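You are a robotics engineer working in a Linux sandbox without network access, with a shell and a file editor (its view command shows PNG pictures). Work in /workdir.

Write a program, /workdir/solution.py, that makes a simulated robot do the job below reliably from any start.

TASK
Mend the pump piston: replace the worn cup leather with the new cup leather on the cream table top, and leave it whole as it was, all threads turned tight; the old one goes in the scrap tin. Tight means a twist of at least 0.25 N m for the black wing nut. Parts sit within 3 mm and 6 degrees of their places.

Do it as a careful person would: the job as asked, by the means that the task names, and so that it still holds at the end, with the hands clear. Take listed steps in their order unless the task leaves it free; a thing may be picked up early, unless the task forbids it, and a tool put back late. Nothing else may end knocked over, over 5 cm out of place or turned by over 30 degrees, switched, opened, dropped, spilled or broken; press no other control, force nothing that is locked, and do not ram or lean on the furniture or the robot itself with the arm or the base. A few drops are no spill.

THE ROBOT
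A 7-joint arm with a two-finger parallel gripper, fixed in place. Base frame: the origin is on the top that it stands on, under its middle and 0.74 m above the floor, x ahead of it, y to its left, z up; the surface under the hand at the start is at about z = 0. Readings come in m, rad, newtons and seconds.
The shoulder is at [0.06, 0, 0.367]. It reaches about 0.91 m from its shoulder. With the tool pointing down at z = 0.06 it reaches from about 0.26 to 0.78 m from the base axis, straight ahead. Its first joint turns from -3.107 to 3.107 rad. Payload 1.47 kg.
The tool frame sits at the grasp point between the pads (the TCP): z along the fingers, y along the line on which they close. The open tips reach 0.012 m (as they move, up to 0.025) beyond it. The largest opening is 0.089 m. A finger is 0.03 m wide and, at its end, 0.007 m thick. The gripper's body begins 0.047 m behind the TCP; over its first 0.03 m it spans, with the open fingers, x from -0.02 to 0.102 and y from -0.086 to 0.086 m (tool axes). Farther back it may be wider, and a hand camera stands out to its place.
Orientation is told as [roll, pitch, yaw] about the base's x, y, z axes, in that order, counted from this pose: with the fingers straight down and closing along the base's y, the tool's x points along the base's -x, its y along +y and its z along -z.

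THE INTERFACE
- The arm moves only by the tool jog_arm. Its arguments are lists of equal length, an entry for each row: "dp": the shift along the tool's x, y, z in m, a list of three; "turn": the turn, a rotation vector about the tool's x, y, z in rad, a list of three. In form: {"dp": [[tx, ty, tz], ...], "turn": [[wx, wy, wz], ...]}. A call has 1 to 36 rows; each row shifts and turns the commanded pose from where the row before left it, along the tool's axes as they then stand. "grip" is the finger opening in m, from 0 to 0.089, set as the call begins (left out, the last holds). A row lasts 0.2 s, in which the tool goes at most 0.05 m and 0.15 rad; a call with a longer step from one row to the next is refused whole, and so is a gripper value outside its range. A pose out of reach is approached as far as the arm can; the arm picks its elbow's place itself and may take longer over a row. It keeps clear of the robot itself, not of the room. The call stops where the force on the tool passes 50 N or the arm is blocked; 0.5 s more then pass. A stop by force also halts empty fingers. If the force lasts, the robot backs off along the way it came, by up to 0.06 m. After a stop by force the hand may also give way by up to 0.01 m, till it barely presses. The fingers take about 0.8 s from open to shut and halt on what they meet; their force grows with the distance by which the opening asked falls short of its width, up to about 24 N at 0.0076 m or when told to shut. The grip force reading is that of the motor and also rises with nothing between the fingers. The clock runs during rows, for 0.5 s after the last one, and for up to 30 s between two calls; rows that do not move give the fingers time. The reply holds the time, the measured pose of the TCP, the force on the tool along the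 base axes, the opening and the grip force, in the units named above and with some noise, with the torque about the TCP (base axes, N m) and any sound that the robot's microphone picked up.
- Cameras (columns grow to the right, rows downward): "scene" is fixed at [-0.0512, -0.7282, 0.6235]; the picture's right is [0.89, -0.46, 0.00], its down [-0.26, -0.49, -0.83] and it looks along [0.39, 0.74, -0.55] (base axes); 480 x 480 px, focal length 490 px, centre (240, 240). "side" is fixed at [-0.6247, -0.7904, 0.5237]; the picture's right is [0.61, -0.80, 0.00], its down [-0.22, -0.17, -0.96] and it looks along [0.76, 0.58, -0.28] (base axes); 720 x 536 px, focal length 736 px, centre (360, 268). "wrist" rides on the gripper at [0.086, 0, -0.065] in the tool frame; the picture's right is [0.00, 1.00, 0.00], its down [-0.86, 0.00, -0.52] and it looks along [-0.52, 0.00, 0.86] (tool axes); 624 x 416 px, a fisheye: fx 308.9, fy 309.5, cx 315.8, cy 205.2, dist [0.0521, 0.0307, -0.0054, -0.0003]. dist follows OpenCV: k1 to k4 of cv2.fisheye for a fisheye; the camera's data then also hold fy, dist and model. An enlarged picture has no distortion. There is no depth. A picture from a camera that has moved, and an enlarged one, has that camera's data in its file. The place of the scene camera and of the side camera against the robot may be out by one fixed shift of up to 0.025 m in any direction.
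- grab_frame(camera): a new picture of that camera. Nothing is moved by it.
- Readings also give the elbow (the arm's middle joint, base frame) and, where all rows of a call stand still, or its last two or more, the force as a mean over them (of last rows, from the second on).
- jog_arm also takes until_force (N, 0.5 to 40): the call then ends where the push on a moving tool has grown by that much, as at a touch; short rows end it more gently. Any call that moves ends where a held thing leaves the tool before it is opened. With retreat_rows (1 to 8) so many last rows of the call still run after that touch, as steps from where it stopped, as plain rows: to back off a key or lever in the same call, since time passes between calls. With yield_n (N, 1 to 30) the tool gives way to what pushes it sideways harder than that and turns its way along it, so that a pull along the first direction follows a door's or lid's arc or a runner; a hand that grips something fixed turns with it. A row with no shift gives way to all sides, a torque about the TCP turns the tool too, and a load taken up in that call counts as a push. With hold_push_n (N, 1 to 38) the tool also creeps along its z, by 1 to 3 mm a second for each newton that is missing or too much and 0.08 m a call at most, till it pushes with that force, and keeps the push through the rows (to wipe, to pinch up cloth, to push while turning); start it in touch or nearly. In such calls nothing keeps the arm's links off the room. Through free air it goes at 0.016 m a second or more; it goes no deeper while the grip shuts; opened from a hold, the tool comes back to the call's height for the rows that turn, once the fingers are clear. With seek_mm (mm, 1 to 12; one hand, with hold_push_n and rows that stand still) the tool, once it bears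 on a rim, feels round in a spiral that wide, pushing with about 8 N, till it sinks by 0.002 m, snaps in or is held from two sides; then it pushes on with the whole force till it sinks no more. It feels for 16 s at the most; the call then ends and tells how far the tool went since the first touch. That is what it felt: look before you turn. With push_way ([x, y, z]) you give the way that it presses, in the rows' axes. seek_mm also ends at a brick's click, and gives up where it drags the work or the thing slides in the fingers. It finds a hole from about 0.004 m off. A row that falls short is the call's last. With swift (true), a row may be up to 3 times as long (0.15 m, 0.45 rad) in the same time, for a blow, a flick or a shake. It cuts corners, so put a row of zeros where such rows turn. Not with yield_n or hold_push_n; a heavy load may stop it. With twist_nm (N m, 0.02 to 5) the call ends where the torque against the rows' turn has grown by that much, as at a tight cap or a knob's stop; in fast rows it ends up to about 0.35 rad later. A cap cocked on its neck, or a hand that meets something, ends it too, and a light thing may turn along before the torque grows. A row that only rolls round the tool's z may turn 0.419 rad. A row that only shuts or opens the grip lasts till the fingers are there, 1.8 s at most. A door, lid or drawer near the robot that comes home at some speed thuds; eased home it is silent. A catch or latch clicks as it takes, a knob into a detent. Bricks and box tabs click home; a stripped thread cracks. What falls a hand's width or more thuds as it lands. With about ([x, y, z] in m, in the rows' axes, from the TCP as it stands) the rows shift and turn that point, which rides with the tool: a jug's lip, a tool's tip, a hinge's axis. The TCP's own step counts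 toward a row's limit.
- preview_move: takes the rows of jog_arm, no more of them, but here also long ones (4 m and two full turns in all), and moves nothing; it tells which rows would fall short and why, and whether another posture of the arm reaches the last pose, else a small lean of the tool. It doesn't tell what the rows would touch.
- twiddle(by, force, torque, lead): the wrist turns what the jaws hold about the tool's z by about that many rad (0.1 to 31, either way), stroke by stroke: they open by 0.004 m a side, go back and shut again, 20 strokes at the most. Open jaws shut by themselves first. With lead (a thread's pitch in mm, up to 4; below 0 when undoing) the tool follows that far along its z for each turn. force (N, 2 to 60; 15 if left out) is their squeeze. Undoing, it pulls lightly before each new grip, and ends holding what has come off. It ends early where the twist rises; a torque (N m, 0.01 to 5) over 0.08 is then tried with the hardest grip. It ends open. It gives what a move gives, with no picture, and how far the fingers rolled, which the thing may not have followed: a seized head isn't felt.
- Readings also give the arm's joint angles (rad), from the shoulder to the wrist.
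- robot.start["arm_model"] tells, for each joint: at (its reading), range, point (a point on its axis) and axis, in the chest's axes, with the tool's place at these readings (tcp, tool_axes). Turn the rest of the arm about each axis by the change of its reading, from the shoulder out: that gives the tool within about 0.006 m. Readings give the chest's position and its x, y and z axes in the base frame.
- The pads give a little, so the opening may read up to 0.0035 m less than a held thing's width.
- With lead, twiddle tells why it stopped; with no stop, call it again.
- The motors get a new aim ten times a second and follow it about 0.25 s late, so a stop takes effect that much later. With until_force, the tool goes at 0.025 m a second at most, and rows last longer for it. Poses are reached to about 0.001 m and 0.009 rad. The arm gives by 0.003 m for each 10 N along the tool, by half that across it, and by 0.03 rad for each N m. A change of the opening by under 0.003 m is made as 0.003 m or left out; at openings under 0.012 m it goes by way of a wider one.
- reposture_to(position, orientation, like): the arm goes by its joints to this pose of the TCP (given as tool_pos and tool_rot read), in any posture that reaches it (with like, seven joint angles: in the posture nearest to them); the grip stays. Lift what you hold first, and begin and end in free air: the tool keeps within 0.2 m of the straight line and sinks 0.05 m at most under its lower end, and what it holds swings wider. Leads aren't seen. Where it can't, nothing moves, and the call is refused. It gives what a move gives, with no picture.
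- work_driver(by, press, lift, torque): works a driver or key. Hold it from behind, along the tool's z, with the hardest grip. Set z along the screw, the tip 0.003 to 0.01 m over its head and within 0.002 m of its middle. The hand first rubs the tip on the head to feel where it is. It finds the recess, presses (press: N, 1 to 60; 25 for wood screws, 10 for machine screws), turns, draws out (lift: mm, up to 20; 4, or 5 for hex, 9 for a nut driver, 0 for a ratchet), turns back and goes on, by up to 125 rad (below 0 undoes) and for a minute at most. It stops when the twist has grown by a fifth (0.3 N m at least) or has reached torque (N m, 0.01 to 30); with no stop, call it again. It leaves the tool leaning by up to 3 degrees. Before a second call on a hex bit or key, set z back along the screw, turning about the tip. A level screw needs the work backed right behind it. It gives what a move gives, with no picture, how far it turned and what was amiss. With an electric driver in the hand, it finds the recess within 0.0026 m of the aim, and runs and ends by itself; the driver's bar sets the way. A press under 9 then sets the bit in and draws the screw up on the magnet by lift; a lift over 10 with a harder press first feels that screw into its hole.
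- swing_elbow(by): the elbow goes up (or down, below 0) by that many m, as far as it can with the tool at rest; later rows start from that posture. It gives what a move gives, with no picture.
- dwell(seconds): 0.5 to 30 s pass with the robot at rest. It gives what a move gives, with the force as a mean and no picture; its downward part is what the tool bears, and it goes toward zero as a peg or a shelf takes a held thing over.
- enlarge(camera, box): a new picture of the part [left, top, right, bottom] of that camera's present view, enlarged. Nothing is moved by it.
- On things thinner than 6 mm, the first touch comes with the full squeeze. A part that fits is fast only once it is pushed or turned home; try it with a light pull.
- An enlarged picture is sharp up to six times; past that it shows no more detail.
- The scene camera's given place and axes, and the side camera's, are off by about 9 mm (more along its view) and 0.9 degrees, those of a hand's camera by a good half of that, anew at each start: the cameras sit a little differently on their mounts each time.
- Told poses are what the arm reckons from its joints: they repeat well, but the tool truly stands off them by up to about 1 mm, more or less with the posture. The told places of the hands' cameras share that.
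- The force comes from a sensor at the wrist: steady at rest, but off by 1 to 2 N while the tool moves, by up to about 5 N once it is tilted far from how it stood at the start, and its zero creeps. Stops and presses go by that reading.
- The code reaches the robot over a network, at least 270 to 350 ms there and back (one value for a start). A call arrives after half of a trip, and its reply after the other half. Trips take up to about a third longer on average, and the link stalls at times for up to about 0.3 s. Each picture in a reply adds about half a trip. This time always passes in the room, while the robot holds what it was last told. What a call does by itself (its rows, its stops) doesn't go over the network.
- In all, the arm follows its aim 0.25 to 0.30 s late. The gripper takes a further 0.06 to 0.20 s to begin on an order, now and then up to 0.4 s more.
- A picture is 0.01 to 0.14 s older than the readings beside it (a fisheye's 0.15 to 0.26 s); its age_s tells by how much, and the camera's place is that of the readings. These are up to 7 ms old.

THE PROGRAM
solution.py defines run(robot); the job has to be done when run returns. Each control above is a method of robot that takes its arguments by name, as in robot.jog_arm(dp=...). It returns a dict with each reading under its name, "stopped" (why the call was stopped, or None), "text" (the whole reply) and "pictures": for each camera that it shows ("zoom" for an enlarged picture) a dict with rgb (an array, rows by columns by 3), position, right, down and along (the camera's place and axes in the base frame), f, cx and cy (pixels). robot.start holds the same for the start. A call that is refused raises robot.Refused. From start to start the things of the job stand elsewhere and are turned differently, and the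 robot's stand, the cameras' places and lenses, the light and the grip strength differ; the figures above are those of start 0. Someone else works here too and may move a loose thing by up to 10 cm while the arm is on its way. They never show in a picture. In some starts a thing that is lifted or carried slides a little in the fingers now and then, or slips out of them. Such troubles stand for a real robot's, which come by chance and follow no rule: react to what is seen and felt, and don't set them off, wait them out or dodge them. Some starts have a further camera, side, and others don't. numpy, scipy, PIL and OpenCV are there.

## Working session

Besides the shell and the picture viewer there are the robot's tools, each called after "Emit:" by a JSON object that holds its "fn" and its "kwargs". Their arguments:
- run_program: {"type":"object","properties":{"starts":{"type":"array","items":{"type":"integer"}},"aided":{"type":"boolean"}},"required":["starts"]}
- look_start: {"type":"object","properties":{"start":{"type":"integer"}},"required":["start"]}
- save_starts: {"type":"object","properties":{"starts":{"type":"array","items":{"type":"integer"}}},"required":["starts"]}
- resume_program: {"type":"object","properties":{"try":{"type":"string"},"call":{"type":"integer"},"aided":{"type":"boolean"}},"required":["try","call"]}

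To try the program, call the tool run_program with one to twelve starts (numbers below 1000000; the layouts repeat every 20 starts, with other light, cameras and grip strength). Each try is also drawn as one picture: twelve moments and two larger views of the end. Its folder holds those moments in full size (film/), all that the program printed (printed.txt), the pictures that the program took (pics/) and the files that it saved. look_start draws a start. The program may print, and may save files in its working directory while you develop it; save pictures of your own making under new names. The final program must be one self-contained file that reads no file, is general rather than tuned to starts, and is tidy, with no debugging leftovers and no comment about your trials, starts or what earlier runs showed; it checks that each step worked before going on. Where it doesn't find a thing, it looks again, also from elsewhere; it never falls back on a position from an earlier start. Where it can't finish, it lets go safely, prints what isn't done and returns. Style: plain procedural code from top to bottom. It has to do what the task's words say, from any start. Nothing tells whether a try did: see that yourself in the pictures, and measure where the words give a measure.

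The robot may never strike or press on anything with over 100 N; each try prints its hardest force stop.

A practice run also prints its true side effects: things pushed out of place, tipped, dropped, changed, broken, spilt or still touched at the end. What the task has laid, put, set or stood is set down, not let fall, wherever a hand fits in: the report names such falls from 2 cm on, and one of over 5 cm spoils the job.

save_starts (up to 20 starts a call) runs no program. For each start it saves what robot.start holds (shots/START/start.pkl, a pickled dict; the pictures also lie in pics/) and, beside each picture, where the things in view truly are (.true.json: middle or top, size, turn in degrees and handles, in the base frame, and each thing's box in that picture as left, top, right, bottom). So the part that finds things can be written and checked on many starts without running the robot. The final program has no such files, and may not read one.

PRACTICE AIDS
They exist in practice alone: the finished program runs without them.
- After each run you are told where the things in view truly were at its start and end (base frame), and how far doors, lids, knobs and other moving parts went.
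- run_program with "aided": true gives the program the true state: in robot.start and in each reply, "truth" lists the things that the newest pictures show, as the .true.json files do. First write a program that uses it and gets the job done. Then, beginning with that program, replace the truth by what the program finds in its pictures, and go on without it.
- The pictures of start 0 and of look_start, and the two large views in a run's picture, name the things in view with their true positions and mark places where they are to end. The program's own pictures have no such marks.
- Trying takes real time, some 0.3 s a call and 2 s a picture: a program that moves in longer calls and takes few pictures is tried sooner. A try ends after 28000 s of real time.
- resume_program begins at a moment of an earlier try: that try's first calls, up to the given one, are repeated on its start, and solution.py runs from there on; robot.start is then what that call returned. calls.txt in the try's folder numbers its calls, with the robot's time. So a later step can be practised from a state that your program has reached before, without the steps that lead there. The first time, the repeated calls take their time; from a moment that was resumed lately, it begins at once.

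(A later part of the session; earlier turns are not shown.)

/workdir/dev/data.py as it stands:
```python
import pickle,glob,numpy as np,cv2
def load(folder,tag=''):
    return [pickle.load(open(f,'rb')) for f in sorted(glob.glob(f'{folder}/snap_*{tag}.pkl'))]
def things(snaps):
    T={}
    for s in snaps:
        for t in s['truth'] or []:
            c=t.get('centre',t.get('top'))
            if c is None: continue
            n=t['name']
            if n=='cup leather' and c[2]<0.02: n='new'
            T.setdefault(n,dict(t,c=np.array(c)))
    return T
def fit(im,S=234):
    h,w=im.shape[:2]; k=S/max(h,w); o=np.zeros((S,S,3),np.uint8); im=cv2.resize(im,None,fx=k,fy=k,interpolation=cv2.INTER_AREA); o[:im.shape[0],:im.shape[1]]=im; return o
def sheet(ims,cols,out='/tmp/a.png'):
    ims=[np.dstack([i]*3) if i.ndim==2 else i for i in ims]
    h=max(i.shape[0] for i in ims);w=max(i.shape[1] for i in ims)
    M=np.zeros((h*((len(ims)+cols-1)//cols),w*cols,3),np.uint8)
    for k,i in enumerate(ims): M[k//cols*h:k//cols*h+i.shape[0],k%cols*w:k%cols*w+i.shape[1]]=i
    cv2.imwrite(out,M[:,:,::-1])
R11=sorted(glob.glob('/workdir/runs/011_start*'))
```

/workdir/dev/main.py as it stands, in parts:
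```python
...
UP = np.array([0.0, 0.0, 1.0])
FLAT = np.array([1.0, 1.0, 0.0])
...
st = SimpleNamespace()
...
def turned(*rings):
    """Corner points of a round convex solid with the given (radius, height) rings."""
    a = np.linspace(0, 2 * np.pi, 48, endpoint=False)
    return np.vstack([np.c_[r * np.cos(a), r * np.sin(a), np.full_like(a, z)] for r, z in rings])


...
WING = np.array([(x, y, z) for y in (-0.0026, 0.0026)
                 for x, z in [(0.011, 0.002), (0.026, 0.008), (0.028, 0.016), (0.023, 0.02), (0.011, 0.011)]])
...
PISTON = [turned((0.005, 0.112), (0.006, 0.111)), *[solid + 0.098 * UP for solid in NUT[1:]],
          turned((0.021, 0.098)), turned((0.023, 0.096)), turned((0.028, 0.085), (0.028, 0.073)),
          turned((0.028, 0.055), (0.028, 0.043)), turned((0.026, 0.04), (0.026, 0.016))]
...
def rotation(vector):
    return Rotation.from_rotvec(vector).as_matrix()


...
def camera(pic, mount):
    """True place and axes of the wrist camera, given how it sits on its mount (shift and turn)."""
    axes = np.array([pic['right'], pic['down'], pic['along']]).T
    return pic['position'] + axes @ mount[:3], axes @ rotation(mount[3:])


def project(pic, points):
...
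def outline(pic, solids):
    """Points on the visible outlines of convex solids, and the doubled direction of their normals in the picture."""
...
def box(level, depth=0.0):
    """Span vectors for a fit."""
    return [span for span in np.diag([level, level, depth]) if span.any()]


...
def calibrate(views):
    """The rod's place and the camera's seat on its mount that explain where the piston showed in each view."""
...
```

```bash
cd /workdir && cat > dev/lg.sh <<'E'
#!/bin/bash
# compact view of a log
sed -E "s/ q \[[^]]*\]//; s/stopped in row/row/; s/; the commanded pose.*//; s/the force on the tool changed by as much as was asked/touch/; s/, / /g; s/^ +/ /" "$@"
E
chmod +x dev/lg.sh; grep -v '^      #' runs/012_start60/log.txt | grep -E 'FIT|bring|check_grip' | grep -v '>check\|<bring' | dev/lg.sh | cut -c1-150; echo; awk '/>screw_on/{f=1} f' runs/012_start77/log.txt | dev/lg.sh | cut -c1-190 | head -60
```

```text
 FIT #15 [0.3357 -0.2539 0.0088] ang 1.560 score 0.79 0.9s ('valve cage' [0.34 -0.25 0.028] -90.0 0)
 FIT #17 [0.3374 -0.2526 -0.0019] ang 1.595 score 0.74 0.1s ('valve cage' [0.34 -0.25 0.028] -90.0 0)
 FIT #19 [0.3414 -0.254 0.0003] ang 1.563 score 0.83 0.1s ('valve cage' [0.34 -0.25 0.028] -90.0 0)
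 FIT #21 [0.341 -0.2505 -0.0002] ang 1.565 score 0.77 0.1s ('valve cage' [0.34 -0.25 0.028] -90.0 0)
 FIT #23 [0.3407 -0.2501 -0.0001] ang 1.573 score 0.81 0.1s ('valve cage' [0.34 -0.25 0.028] -90.0 0)
 FIT #25 [0.3404 -0.2505 0.0006] ang 1.574 score 0.75 0.1s ('valve cage' [0.34 -0.25 0.028] -90.0 0)
>bring ['wing nut' 'park' 'off_rod']
 FIT #27 [0.3405 -0.2495 0.0976] ang 1.574 score 0.68 0.1s ('black wing nut' [0.34 -0.25 0.108] -90.0 0)
 FIT #107 [0.2813 -0.3891 0.1617] ang 0.028 score 0.46 0.1s ('black wing nut' [0.282 -0.391 0.163] -82.0 0)
 <check_grip True foot [-0.0027 -0.0002 0.028] lean -0.030
 FIT #113 [0.286 -0.394 0.0024] ang 1.726 score 0.66 0.1s ('black wing nut' [0.285 -0.392 0.01] -82.0 0)
>bring ['iron keeper' 'park' 'off_rod']
 FIT #115 [0.3402 -0.2508 0.0758] ang 0.000 score 0.71 0.0s ('iron keeper' [0.34 -0.25 0.086] -90.0 0)
 FIT #122 [0.1951 -0.3024 0.1538] ang -0.001 score 0.86 0.1s ('iron keeper' [0.195 -0.301 0.154] -24.0 0)
 <check_grip True foot [0.0004 -0.0003 0.0385] lean 0.003
 FIT #128 [0.1948 -0.3024 0.0032] ang 0.000 score 0.87 0.0s ('iron keeper' [0.194 -0.301 0.012] -23.0 0)
>bring ['upper leather' 'park' 'off_rod']
 FIT #130 [0.3401 -0.2507 0.0712] ang 0.000 score 0.72 0.0s ('cup leather' [0.34 -0.25 0.078] -90.0 0)
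 FIT #139 [0.3944 -0.1044 0.1548] ang 0.066 score 0.65 0.1s ('cup leather' [0.395 -0.103 0.156] 93.0 0)
 <check_grip True foot [-0.001 0.0001 0.032] lean -0.068
 FIT #145 [0.3967 -0.1024 0.0013] ang 0.000 score 0.71 0.0s ('cup leather' [0.395 -0.103 0.008] 93.0 0)
>bring ['brass spacer' 'park' 'off_rod']
 FIT #147 [0.34 -0.2509 0.0464] ang 0.000 score 0.66 0.0s ('brass spacer' [0.34 -0.25 0.057] -90.0 0)
 FIT #154 [0.3539 -0.5119 0.1532] ang 0.003 score 0.87 0.1s ('brass spacer' [0.354 -0.511 0.153] -18.0 0)
 <check_grip True foot [0.0005 -0.0002 0.0391] lean -0.010
 FIT #160 [0.3553 -0.5138 0.003] ang 0.000 score 0.93 0.0s ('brass spacer' [0.354 -0.512 0.013] -17.0 0)
>bring ['worn leather' 'put_in_tin' 'in_tin']
 FIT #162 [0.3405 -0.2508 0.0409] ang 0.000 score 0.57 0.0s ('worn cup leather' [0.34 -0.25 0.048] -90.0 0)
 FIT #170 [0.2441 0.0191 -0.0011] ang 1.643 score 0.85 0.3s ('scrap tin' [0.242 0.02 0.004] -86.0 None)
 FIT #172 [0.2439 0.0194 0.1547] ang 0.072 score 0.62 0.1s ('worn cup leather' [0.245 0.02 0.156] 46.0 1)
 <check_grip True foot [-0.0009 -0.0001 0.0329] lean -0.070
 FIT #178 [0.2469 0.0201 0.0058] ang 0.000 score 0.73 0.0s ('worn cup leather' [0.245 0.02 0.012] 45.0 0)
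 FIT #180 [0.2433 0.0195 -0.0021] ang 1.644 score 0.89 0.3s ('scrap tin' [0.242 0.02 0.004] -86.0 None)
>bring ['new leather' 'fit_on_rod' 'seated']
 FIT #182 [0.2227 -0.1741 0.0019] ang 0.000 score 0.72 0.0s ('cup leather' [0.221 -0.172 0.008] 17.0 0)
 FIT #190 [0.3426 -0.2491 0.1545] ang 0.015 score 0.60 0.1s ('cup leather' [0.341 -0.249 0.156] -67.0 0)
 <check_grip True foot [-0.0027 0.0001 0.0336] lean -0.013
 FIT #200 [0.34 -0.2513 0.0413] ang 0.000 score 0.66 0.0s ('cup leather' [0.34 -0.25 0.048] -71.0 0)
>bring ['brass spacer' 'fit_on_rod' 'seated']
 FIT #202 [0.355 -0.514 0.003] ang 0.000 score 0.92 0.0s ('brass spacer' [0.354 -0.512 0.013] -17.0 0)
 FIT #209 [0.3414 -0.2495 0.152] ang 0.001 score 0.82 0.1s ('brass spacer' [0.341 -0.249 0.152] -89.0 0)
 <check_grip True foot [-0.0019 -0.0002 0.04] lean -0.003
 FIT #215 [0.3405 -0.2517 0.0465] ang 0.000 score 0.72 0.0s ('brass spacer' [0.34 -0.251 0.057] -89.0 0)
>bring ['upper leather' 'fit_on_rod' 'seated']
 FIT #217 [0.3969 -0.1026 0.0011] ang 0.000 score 0.73 0.0s ('cup leather' [0.395 -0.103 0.008] 93.0 0)
 FIT #225 [0.3871 -0.0876 0.0006] ang 0.000 score 0.05 0.0s ('cup leather' [0.337 -0.128 0.008] 93.0 0)
 FIT #229 [0.3392 -0.129 0.0011] ang 0.000 score 0.74 0.0s ('cup leather' [0.337 -0.128 0.008] 93.0 0)
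 FIT #236 [0.3432 -0.2485 0.1557] ang 0.018 score 0.58 0.1s ('cup leather' [0.342 -0.249 0.157] -6.0 0)
 <check_grip True foot [-0.0031 0.0004 0.0315] lean -0.018
 FIT #246 [0.3401 -0.2513 0.0714] ang 0.000 score 0.71 0.0s ('cup leather' [0.34 -0.25 0.078] -6.0 0)
>bring ['iron keeper' 'fit_on_rod' 'seated']
 FIT #248 [0.1949 -0.3024 0.0031] ang 0.000 score 0.83 0.0s ('iron keeper' [0.194 -0.301 0.012] -23.0 0)
 FIT #255 [0.3414 -0.2497 0.1514] ang -0.005 score 0.83 0.1s ('iron keeper' [0.341 -0.249 0.151] -87.0 0)
 <check_grip True foot [-0.0018 0.0 0.0402] lean 0.008
 FIT #261 [0.34 -0.2509 0.0757] ang 0.000 score 0.73 0.0s ('iron keeper' [0.34 -0.25 0.086] -87.0 0)
>bring ['wing nut' 'fit_on_rod' 'seated']
 FIT #263 [0.2853 -0.3928 -0.0001] ang 1.725 score 0.65 0.2s ('black wing nut' [0.285 -0.392 0.01] -82.0 0)
 FIT #270 [0.3403 -0.2522 0.1609] ang -0.005 score 0.49 0.1s ('black wing nut' [0.341 -0.25 0.162] 70.0 1)
 <check_grip True foot [-0.0029 0.0001 0.0294] lean 0.003
 FIT #341 [0.3403 -0.2507 0.0977] ang 0.288 score 0.68 0.1s ('black wing nut' [0.34 -0.25 0.108] 16.0 0)

 >screw_on []
 >slide_onto_rod [0.108 1.2786]
 #259 560.4 23  [0.3908 -0.0999 0.1809] [-0.002 0.004 -1.866] F [0.3 -0.5 -0.1] M 0.0 w 0.0211 
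 >check_grip []
 FIT #260 [0.3898 -0.1034 0.1597] ang -0.009 score 0.54 0.1s ('black wing nut' [0.39 -0.1 0.162] 95.0 0)
 <check_grip True foot [-0.0038 0.0001 0.0312] lean 0.011
 #261 562.2 2  [0.3916 -0.0969 0.1484] [0.003 0.009 -1.867] F [0.5 -0.3 -0.1] M 0.0 w 0.0211 
 #262 563.5 2  [0.3907 -0.0959 0.1482] [0.004 0.009 -1.859] F [0.4 -0.1 -0.2] M 0.01 w 0.0211 
 #263 565.1 4 {'until_force': 4} [0.3913 -0.0962 0.1414] [-0.002 0.016 -1.859] F [0.5 -0.2 0.0] M 0.01 w 0.0211 STOP row 4: touch
 <slide_onto_rod True 
 >start_thread [-1.863]
 #264 571.0 25 {'hold_push_n': 5 'about': [-0.004 -0.0 -0.0]} [0.3894 -0.1032 0.1412] [-0.001 0.019 1.271] F [0.5 -2.0 3.5] M 0.01 w 0.0211 
 #265 572.6 4  [0.3889 -0.1029 0.1445] [-0.002 0.019 1.278] F [0.52 -0.34 -0.05] M 0.01 w 0.0211 
 #266 573.6 1  [0.3892 -0.1028 0.1411] [-0.002 0.019 1.278] F [0.5 -0.3 0.2] M 0.01 w 0.0211 
 <start_thread False 
 #267 577.2 10 {'grip': 0.068} [0.3894 -0.1035 0.1406] [0.006 -0.018 -1.861] F [0.4 -0.2 0.7] M 0.0 w 0.068  heard: thud
 #268 578.5 2  [0.3903 -0.0992 0.1356] [-0.002 0.0 -1.866] F [0.1 -0.4 0.6] M 0.01 w 0.068 
 #269 579.8 2  [0.39 -0.0994 0.1356] [-0.002 0.0 -1.866] F [0.05 -0.31 0.57] M 0.0 w 0.068 
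 #270 581.6 2 {'grip': 0.0} [0.3903 -0.0995 0.1356] [-0.002 0.0 -1.866] F [0.65 -0.42 0.73] M 0.08 w 0.0108 
 >start_thread [-1.8642]
 #271 583.2 25 {'hold_push_n': 5 'about': [-0.0 -0.0 0.0]} [0.3895 -0.0993 0.1373] [-0.007 0.0 -2.11] F [-0.4 0.0 1.6] M 0.0 w 0.0 STOP row 4: the force on the tool passed its limit at 50 N 
 #272 584.9 4  [0.39 -0.0994 0.1422] [-0.005 0.0 -2.11] F [0.22 -0.34 0.3] M 0.0 w 0.0 
 #273 585.9 1  [0.3898 -0.0994 0.1379] [-0.005 0.0 -2.11] F [0.2 -0.3 0.6] M 0.01 w 0.0 
 <start_thread False 
 <screw_on False 
 #274 587.8 2 {'grip': 0.042} [0.3898 -0.0994 0.1381] [-0.005 0.0 -2.11] F [0.38 -0.4 0.6] M 0.01 w 0.042 
 #275 589.3 3  [0.39 -0.099 0.1795] [0.002 -0.002 -2.11] F [0.6 -0.6 0.4] M 0.0 w 0.042 
 >locate ['wing nut']
 >look_at ['wing nut' [0.3902 -0.0998 0.108] 0.014]
 #276 590.5 2  [0.3906 -0.0999 0.1803] [0.002 -0.002 -2.11] F [0.4 -0.3 0.7] M 0.0 w 0.042 
 FIT #277 [0.3895 -0.1011 0.0997] ang 0.216 score 0.12 0.1s ('iron keeper' [0.39 -0.101 0.086] -92.0 0)
 <look_at False 
 #278 594.4 12  [0.3899 -0.1006 0.3196] [-0.005 0.3 2.843] F [0.2 -0.3 0.4] M 0.01 w 0.042 
 >sightings ['wing nut' ['pic'] [0.3902 -0.0998 0.108] 0.25]
 >candidates [['pic'] [['grey' 0.016 0.008 0.013 0.8] ['ground' 0 0.038 0.046 1]] [0.3902 -0.0998 0.108] 0.25]
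 <candidates [[0.2602 0.1462 0.0] [0.3122 0.0062 0.0] [0.2602 -0.1658 0.0] [0.2842 0.0302 0.0] [0.2242 -0.1658 0.0]] 
 <sightings [[0.3122 0.0062 0.0] [0.2602 -0.1658 0.0] [0.2842 0.0302 0.0] [0.2242 -0.1658 0.0]] 
 >look_at ['wing nut' [0.3122 0.0062 0.0] 0.014]
 #280 596.1 6  [0.3769 -0.0824 0.2949] [0.003 0.244 2.89] F [0.4 -0.5 0.7] M 0.01 w 0.042 
 FIT #281 [0.2976 0.0054 -0.0011] ang 2.830 score 0.11 0.2s ('valve cage' [0.39 -0.1 0.028] -90.0 0)
 <look_at False 
 >look_at ['wing nut' [0.2602 -0.1658 0.0] 0.014]
 #282 598.8 6  [0.2595 -0.1653 0.1797] [-0.002 0.0 2.452] F [0.4 0.0 0.2] M 0.0 w 0.042 
 FIT #283 [0.2503 -0.1574 0.0023] ang 1.567 score 0.12 0.2s ('black wing nut' [0.351 -0.173 0.011] 24.0 90)
 <look_at False 
 >look_at ['wing nut' [0.3902 -0.0998 0.0] 0]
 #284 602.5 11  [0.3917 -0.1 0.1804] [0.001 -0.002 1.279] F [0.6 -0.6 0.7] M 0.01 w 0.042 
 FIT #285 [0.3936 -0.0864 0.079] ang 0.393 score 0.19 0.1s ('iron keeper' [0.39 -0.101 0.086] -92.0 0)
 <look_at False 
 #286 605.0 5  [0.3911 -0.0998 0.3198] [0.0 -0.002 1.281] F [0.4 -0.5 0.3] M 0.0 w 0.042 
 #287 608.2 12 {'grip': 0.089} [0.1496 -0.4076 0.4208] [0.0 0.553 1.785] F [-0.1 -0.3 0.5] M 0.01 w 0.0889 
 #289 611.2 8 {'grip': 0.089} [0.3761 -0.2762 0.4202] [-0.003 0.55 2.419] F [0.2 -0.3 0.6] M 0.01 w 0.0889 
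 #291 614.5 8 {'grip': 0.089} [0.4778 -0.037 0.4189] [0.007 0.55 3.061] F [0.3 -0.5 0.6] M 0.03 w 0.0889 
 #293 617.5 8 {'grip': 0.089} [0.4202 0.2157 0.4214] [-0.002 0.55 -2.601] F [0.3 -0.4 0.7] M 0.03 w 0.0889 
 #295 620.6 8 {'grip': 0.089} [0.2246 0.3871 0.4201] [0.002 0.555 -1.979] F [0.3 -0.5 0.7] M 0.03 w 0.0889 
 >sightings ['wing nut' ['pic' 'pic' 'pic' 'pic' 'pic'] [0.06 0.0 0.0] 0.86]
 >candidates [['pic' 'pic' 'pic' 'pic' 'pic'] [['grey' 0.016 0.008 0.013 0.8] ['ground' 0 0.038 0.046 1]] [0.06 0.0 0.0] 0.86]
 <candidates [[0.264 0.144 0.0] [0.524 -0.128 0.0] [0.548 0.272 0.0] [0.428 0.176 0.0] [0.468 -0.072 0.0]] 
 <sightings [[0.524 -0.128 0.0] [0.548 0.272 0.0] [0.428 0.176 0.0] [0.468 -0.072 0.0]] 
 >look_at ['wing nut' [0.524 -0.128 0.0] 0.014]
```

```bash
cd /workdir && awk '/>screw_on/{f=1} f' runs/012_start74/log.txt | dev/lg.sh | cut -c1-190 | head -50
```

```text
 >screw_on []
 >slide_onto_rod [0.108 1.4425]
 #271 550.0 22  [0.6299 -0.0778 0.1796] [-0.002 0.002 -1.703] F [0.1 0.2 -1.6] M 0.01 w 0.0212 
 >check_grip []
 FIT #272 [0.629 -0.0815 0.1572] ang -0.012 score 0.56 0.1s ('black wing nut' [0.63 -0.078 0.16] 105.0 1)
 <check_grip True foot [-0.004 -0.0004 0.0324] lean 0.019
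 #273 551.9 2  [0.6294 -0.0747 0.1492] [0.002 0.017 -1.698] F [0.4 -0.1 -1.7] M 0.01 w 0.0212 
 #274 553.1 2  [0.6304 -0.0741 0.1502] [0.002 0.017 -1.697] F [0.2 0.3 -1.5] M 0.0 w 0.0212 
 #275 554.4 2  [0.6309 -0.0753 0.1488] [-0.002 0.024 -1.696] F [0.3 0.3 -1.5] M 0.0 w 0.0212 
 #276 556.0 4 {'until_force': 4} [0.6312 -0.0751 0.1424] [-0.002 0.024 -1.696] F [-0.2 0.1 -0.3] M 0.0 w 0.0212 STOP row 4: touch
 <slide_onto_rod True 
 >start_thread [-1.6991]
 #277 561.9 25 {'hold_push_n': 5 'about': [-0.003 -0.002 -0.0]} [0.6286 -0.0818 0.1426] [-0.007 0.028 1.438] F [0.9 -0.6 3.9] M 0.01 w 0.0212 
 #278 563.5 4  [0.6267 -0.0805 0.1428] [-0.004 0.019 1.436] F [0.36 0.31 -1.6] M 0.0 w 0.0212 
 #279 564.6 1  [0.6274 -0.0808 0.1426] [-0.004 0.019 1.436] F [-1.9 0.6 3.8] M 0.01 w 0.0212 
 <start_thread False 
 #280 568.5 10 {'grip': 0.068} [0.6273 -0.0813 0.139] [0.001 -0.024 -1.698] F [0.6 0.5 -0.9] M 0.01 w 0.068 
 #281 569.8 2  [0.6286 -0.0771 0.1357] [0.002 0.0 -1.714] F [0.2 0.4 -1.0] M 0.0 w 0.068 
 #282 571.2 2  [0.6299 -0.0774 0.1359] [0.002 0.0 -1.705] F [0.4 0.5 -0.9] M 0.0 w 0.068 
 #283 572.4 2  [0.6289 -0.078 0.1359] [0.002 0.0 -1.705] F [0.5 0.3 -1.1] M 0.0 w 0.068 
 #284 573.8 2  [0.6289 -0.078 0.1359] [0.002 0.0 -1.705] F [0.3 0.29 -1.06] M 0.0 w 0.068 
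 #285 575.6 2 {'grip': 0.0} [0.6292 -0.0788 0.1362] [-0.005 0.003 -1.703] F [0.3 0.34 -0.69] M 0.01 w 0.0216 
 >start_thread [-1.7068]
 #286 581.5 25 {'hold_push_n': 5 'about': [0.001 -0.0 0.0]} [0.6294 -0.078 0.136] [-0.008 0.0 1.431] F [-1.4 -0.3 4.3] M 0.02 w 0.0216 
 #287 583.1 4  [0.6292 -0.077 0.1374] [-0.008 0.002 1.431] F [0.31 0.21 -1.47] M 0.0 w 0.0216 
 #288 584.2 1  [0.6292 -0.0767 0.1363] [-0.007 0.002 1.431] F [-1.9 0.6 2.8] M 0.0 w 0.0216 
 <start_thread False 
 #289 588.1 10 {'grip': 0.068} [0.6295 -0.0769 0.1341] [0.009 -0.002 -1.707] F [0.0 0.1 -0.9] M 0.01 w 0.068 
 #290 589.5 2  [0.6287 -0.078 0.1359] [0.0 -0.007 -1.712] F [0.2 0.3 -0.6] M 0.0 w 0.068 
 #291 590.8 2  [0.6286 -0.0779 0.1359] [0.0 -0.007 -1.712] F [0.35 0.28 -0.94] M 0.0 w 0.068 
 #292 593.1 2 {'grip': 0.0} [0.6287 -0.078 0.136] [0.0 -0.005 -1.712] F [0.34 0.34 -0.91] M 0.01 w 0.0144 
 >start_thread [-1.7068]
 #293 598.9 25 {'hold_push_n': 5 'about': [0.0 0.001 -0.0]} [0.6293 -0.0822 0.1296] [0.002 0.002 1.426] F [-3.3 -4.3 4.8] M 0.04 w 0.014 
 #294 600.6 4  [0.6293 -0.0782 0.1313] [0.007 -0.003 1.435] F [-0.29 -1.88 -0.25] M 0.0 w 0.014 
 #295 601.6 1  [0.63 -0.0781 0.1311] [0.007 -0.002 1.433] F [-4.2 -2.5 6.6] M -0.02 w 0.014 
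 <start_thread False 
 <screw_on False 
 #296 603.7 2 {'grip': 0.042} [0.6299 -0.0778 0.1311] [0.007 0.0 1.433] F [0.33 -0.27 -0.68] M 0.01 w 0.0416 
 #297 605.2 3  [0.6289 -0.0775 0.176] [-0.007 -0.01 1.435] F [0.6 0.0 -1.1] M 0.01 w 0.0416 
 >locate ['wing nut']
 >look_at ['wing nut' [0.6293 -0.0779 0.108] 0.014]
 #298 606.5 2  [0.6296 -0.0784 0.1801] [0.0 -0.005 1.435] F [0.6 0.0 -1.2] M 0.01 w 0.0416 
 FIT #299 [0.6288 -0.0778 0.0999] ang 2.276 score 0.15 0.1s ('iron keeper' [0.63 -0.077 0.086] -47.0 0)
 <look_at False 
 #300 610.7 14  [0.6294 -0.0782 0.32] [-0.005 0.302 3.009] F [0.6 -0.1 -0.7] M 0.01 w 0.0416 
 >sightings ['wing nut' ['pic'] [0.6293 -0.0779 0.108] 0.25]
 >candidates [['pic'] [['grey' 0.016 0.008 0.013 0.8] ['ground' 0 0.038 0.046 1]] [0.6293 -0.0779 0.108] 0.25]
 <candidates [[0.5193 0.0401 0.0] [0.4993 -0.1639 0.0] [0.5473 0.1681 0.0] [0.4633 -0.1599 0.0] [0.7713 0.0281 0.0]] 
 <sightings [[0.5193 0.0401 0.0] [0.4993 -0.1639 0.0] [0.5473 0.1681 0.0] [0.4633 -0.1599 0.0] [0.7713 0.0281 0.0]] 
 >look_at ['wing nut' [0.5193 0.0401 0.0] 0.014]
```

```bash
cd /workdir && cat >> dev/data.py <<'E'
def fits(folder):
    d=pickle.load(open(f'{folder}/fits.pkl','rb'))
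    for e in d['fits']:
        e['pic']['rgb']=cv2.imread(f"{folder}/p_{e['pic']['_n']:03d}.png")[:,:,::-1].copy()
    return d
def overlay(m,pic,solids,k=1.0,col=(0,255,255)):
    im = np.clip((pic['rgb'] / 255.) ** 0.65 * 255, 0, 255).astype(np.uint8)
    im = cv2.resize(im, None, fx=k, fy=k, interpolation=cv2.INTER_CUBIC)
    for u, v in m.project(pic, m.outline(pic, solids)[0]):
        cv2.circle(im, (int(((u + .5) * k - .5) * 16), int(((v + .5) * k - .5) * 16)), 14, col, -1, cv2.LINE_AA, 4)
    return im
def show(m,e,k=1.0):
    m.st.mount=e['mount']
    if 'out' not in e: im=np.clip((e['pic']['rgb'] / 255.) ** 0.65 * 255, 0, 255).astype(np.uint8)
    else:
        R=m.rotation(e['out'][1]*e['axis'])
        im=overlay(m,e['pic'],[s@R.T+e['out'][0] for s in e['shape']],k)
    cv2.putText(im,'#%d %.2f'%(e['pic']['_n'],e['out'][2] if 'out' in e else 0),(6,24),0,0.8,(255,255,0),2)
    return im
E
cat > /tmp/t6.py <<'E'
import sys,time; sys.path.insert(0,'/workdir/dev')
from data import *; import main as m
ims=[]
for r in ['012_start60','012_start77','012_start74']:
    d=fits('runs/'+r)
    ims+=[cv2.resize(show(m,e)[60:560,60:560],(620,620)) for e in d['fits'] if 'out' in e and len(e['angles'])==13 and len(e['shape'])==4]
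sheet(ims,3)
E
python3 /tmp/t6.py
cat > /tmp/bundle.py <<'E'
import sys,time; sys.path.insert(0,'/workdir/dev')
from data import *; import main as m; from main import *
np.set_printoptions(precision=2,suppress=True,linewidth=200)
# per-ring bundle: rod place + mount per start, ring radius/height shared
names=['rod','hubtop','hubfoot','ktop','kside','rim','rimin','cupfoot','wornfoot','cagefoot']
def shape(T):
    t=dict(zip(names,T.reshape(-1,2)))
    return [turned(t['rod'],t['rod']+[0.001,-0.001]),WING+0.098*UP,WING*[-1,1,1]+0.098*UP,turned(t['hubtop'],t['hubfoot']),turned(t['ktop']),turned(t['kside']),turned(t['rim'],t['cupfoot']),turned((0.028,0.055),t['wornfoot']),turned((0.026,0.04),t['cagefoot'])]
T0=np.array([(0.005,0.112),(0.0115,0.110),(0.0115,0.098),(0.021,0.098),(0.023,0.096),(0.028,0.085),(0.025,0.085),(0.028,0.073),(0.028,0.043),(0.026,0.016)]).ravel()
sets=[]
for f in R11:
    al=load(f); T=things(al); pics=[s['pic'] for s in al if s['tag']=='calib']; y=np.radians(T['valve cage']['yaw'])
    st.rod=T['valve cage']['c']*FLAT; st.mount=np.zeros(6); views=[]; zs=[]
    for p in pics:
        pl,yw,sc=m.fit(p,PISTON,st.rod,box(0.012,0.014),angles=y+np.array([-.05,.05])); e,a=camera(p,st.mount); views.append((p,(pl+0.09*UP-e)@a)); calibrate(views)
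    for p in pics: zs.append(m.fit(p,PISTON,st.rod,box(0.002,0.002),angles=y+np.array([-.02,.02]))[0][2])
    print(f[-2:],np.array(zs)*1000)
    sets.append(dict(pics=pics,y=y,rod=st.rod.copy(),mount=st.mount.copy()))
pickle.dump(sets,open('/tmp/sets.pkl','wb'))
E
python3 /tmp/bundle.py
```

```text
41 [ 1.63 -0.46  0.21 -0.16  0.19  0.9 ]
43 [ 1.27 -0.2   0.    0.23 -0.44  1.51]
44 [ 0.95 -0.61 -0.11 -0.36 -0.    1.02]
45 [ 1.27  0.27 -0.19 -0.01 -0.68  1.  ]
46 [ 2.31 -0.02  0.13 -0.2  -0.04  1.22]
48 [ 1.35  0.16 -0.13 -0.04 -0.11  1.45]
49 [ 0.65  0.18 -0.24 -0.09 -0.68  0.71]
50 [ 0.89  0.69 -0.55  0.07 -0.47  0.55]
52 [ 1.21  0.34 -0.46  0.5  -0.12  0.89]
54 [ 1.24 -0.58 -0.2  -0.18  0.22  1.25]
57 [ 1.18 -0.14  0.14 -0.13  0.1   1.42]
59 [ 2.07 -0.42  0.17 -0.24 -0.31  1.02]
```

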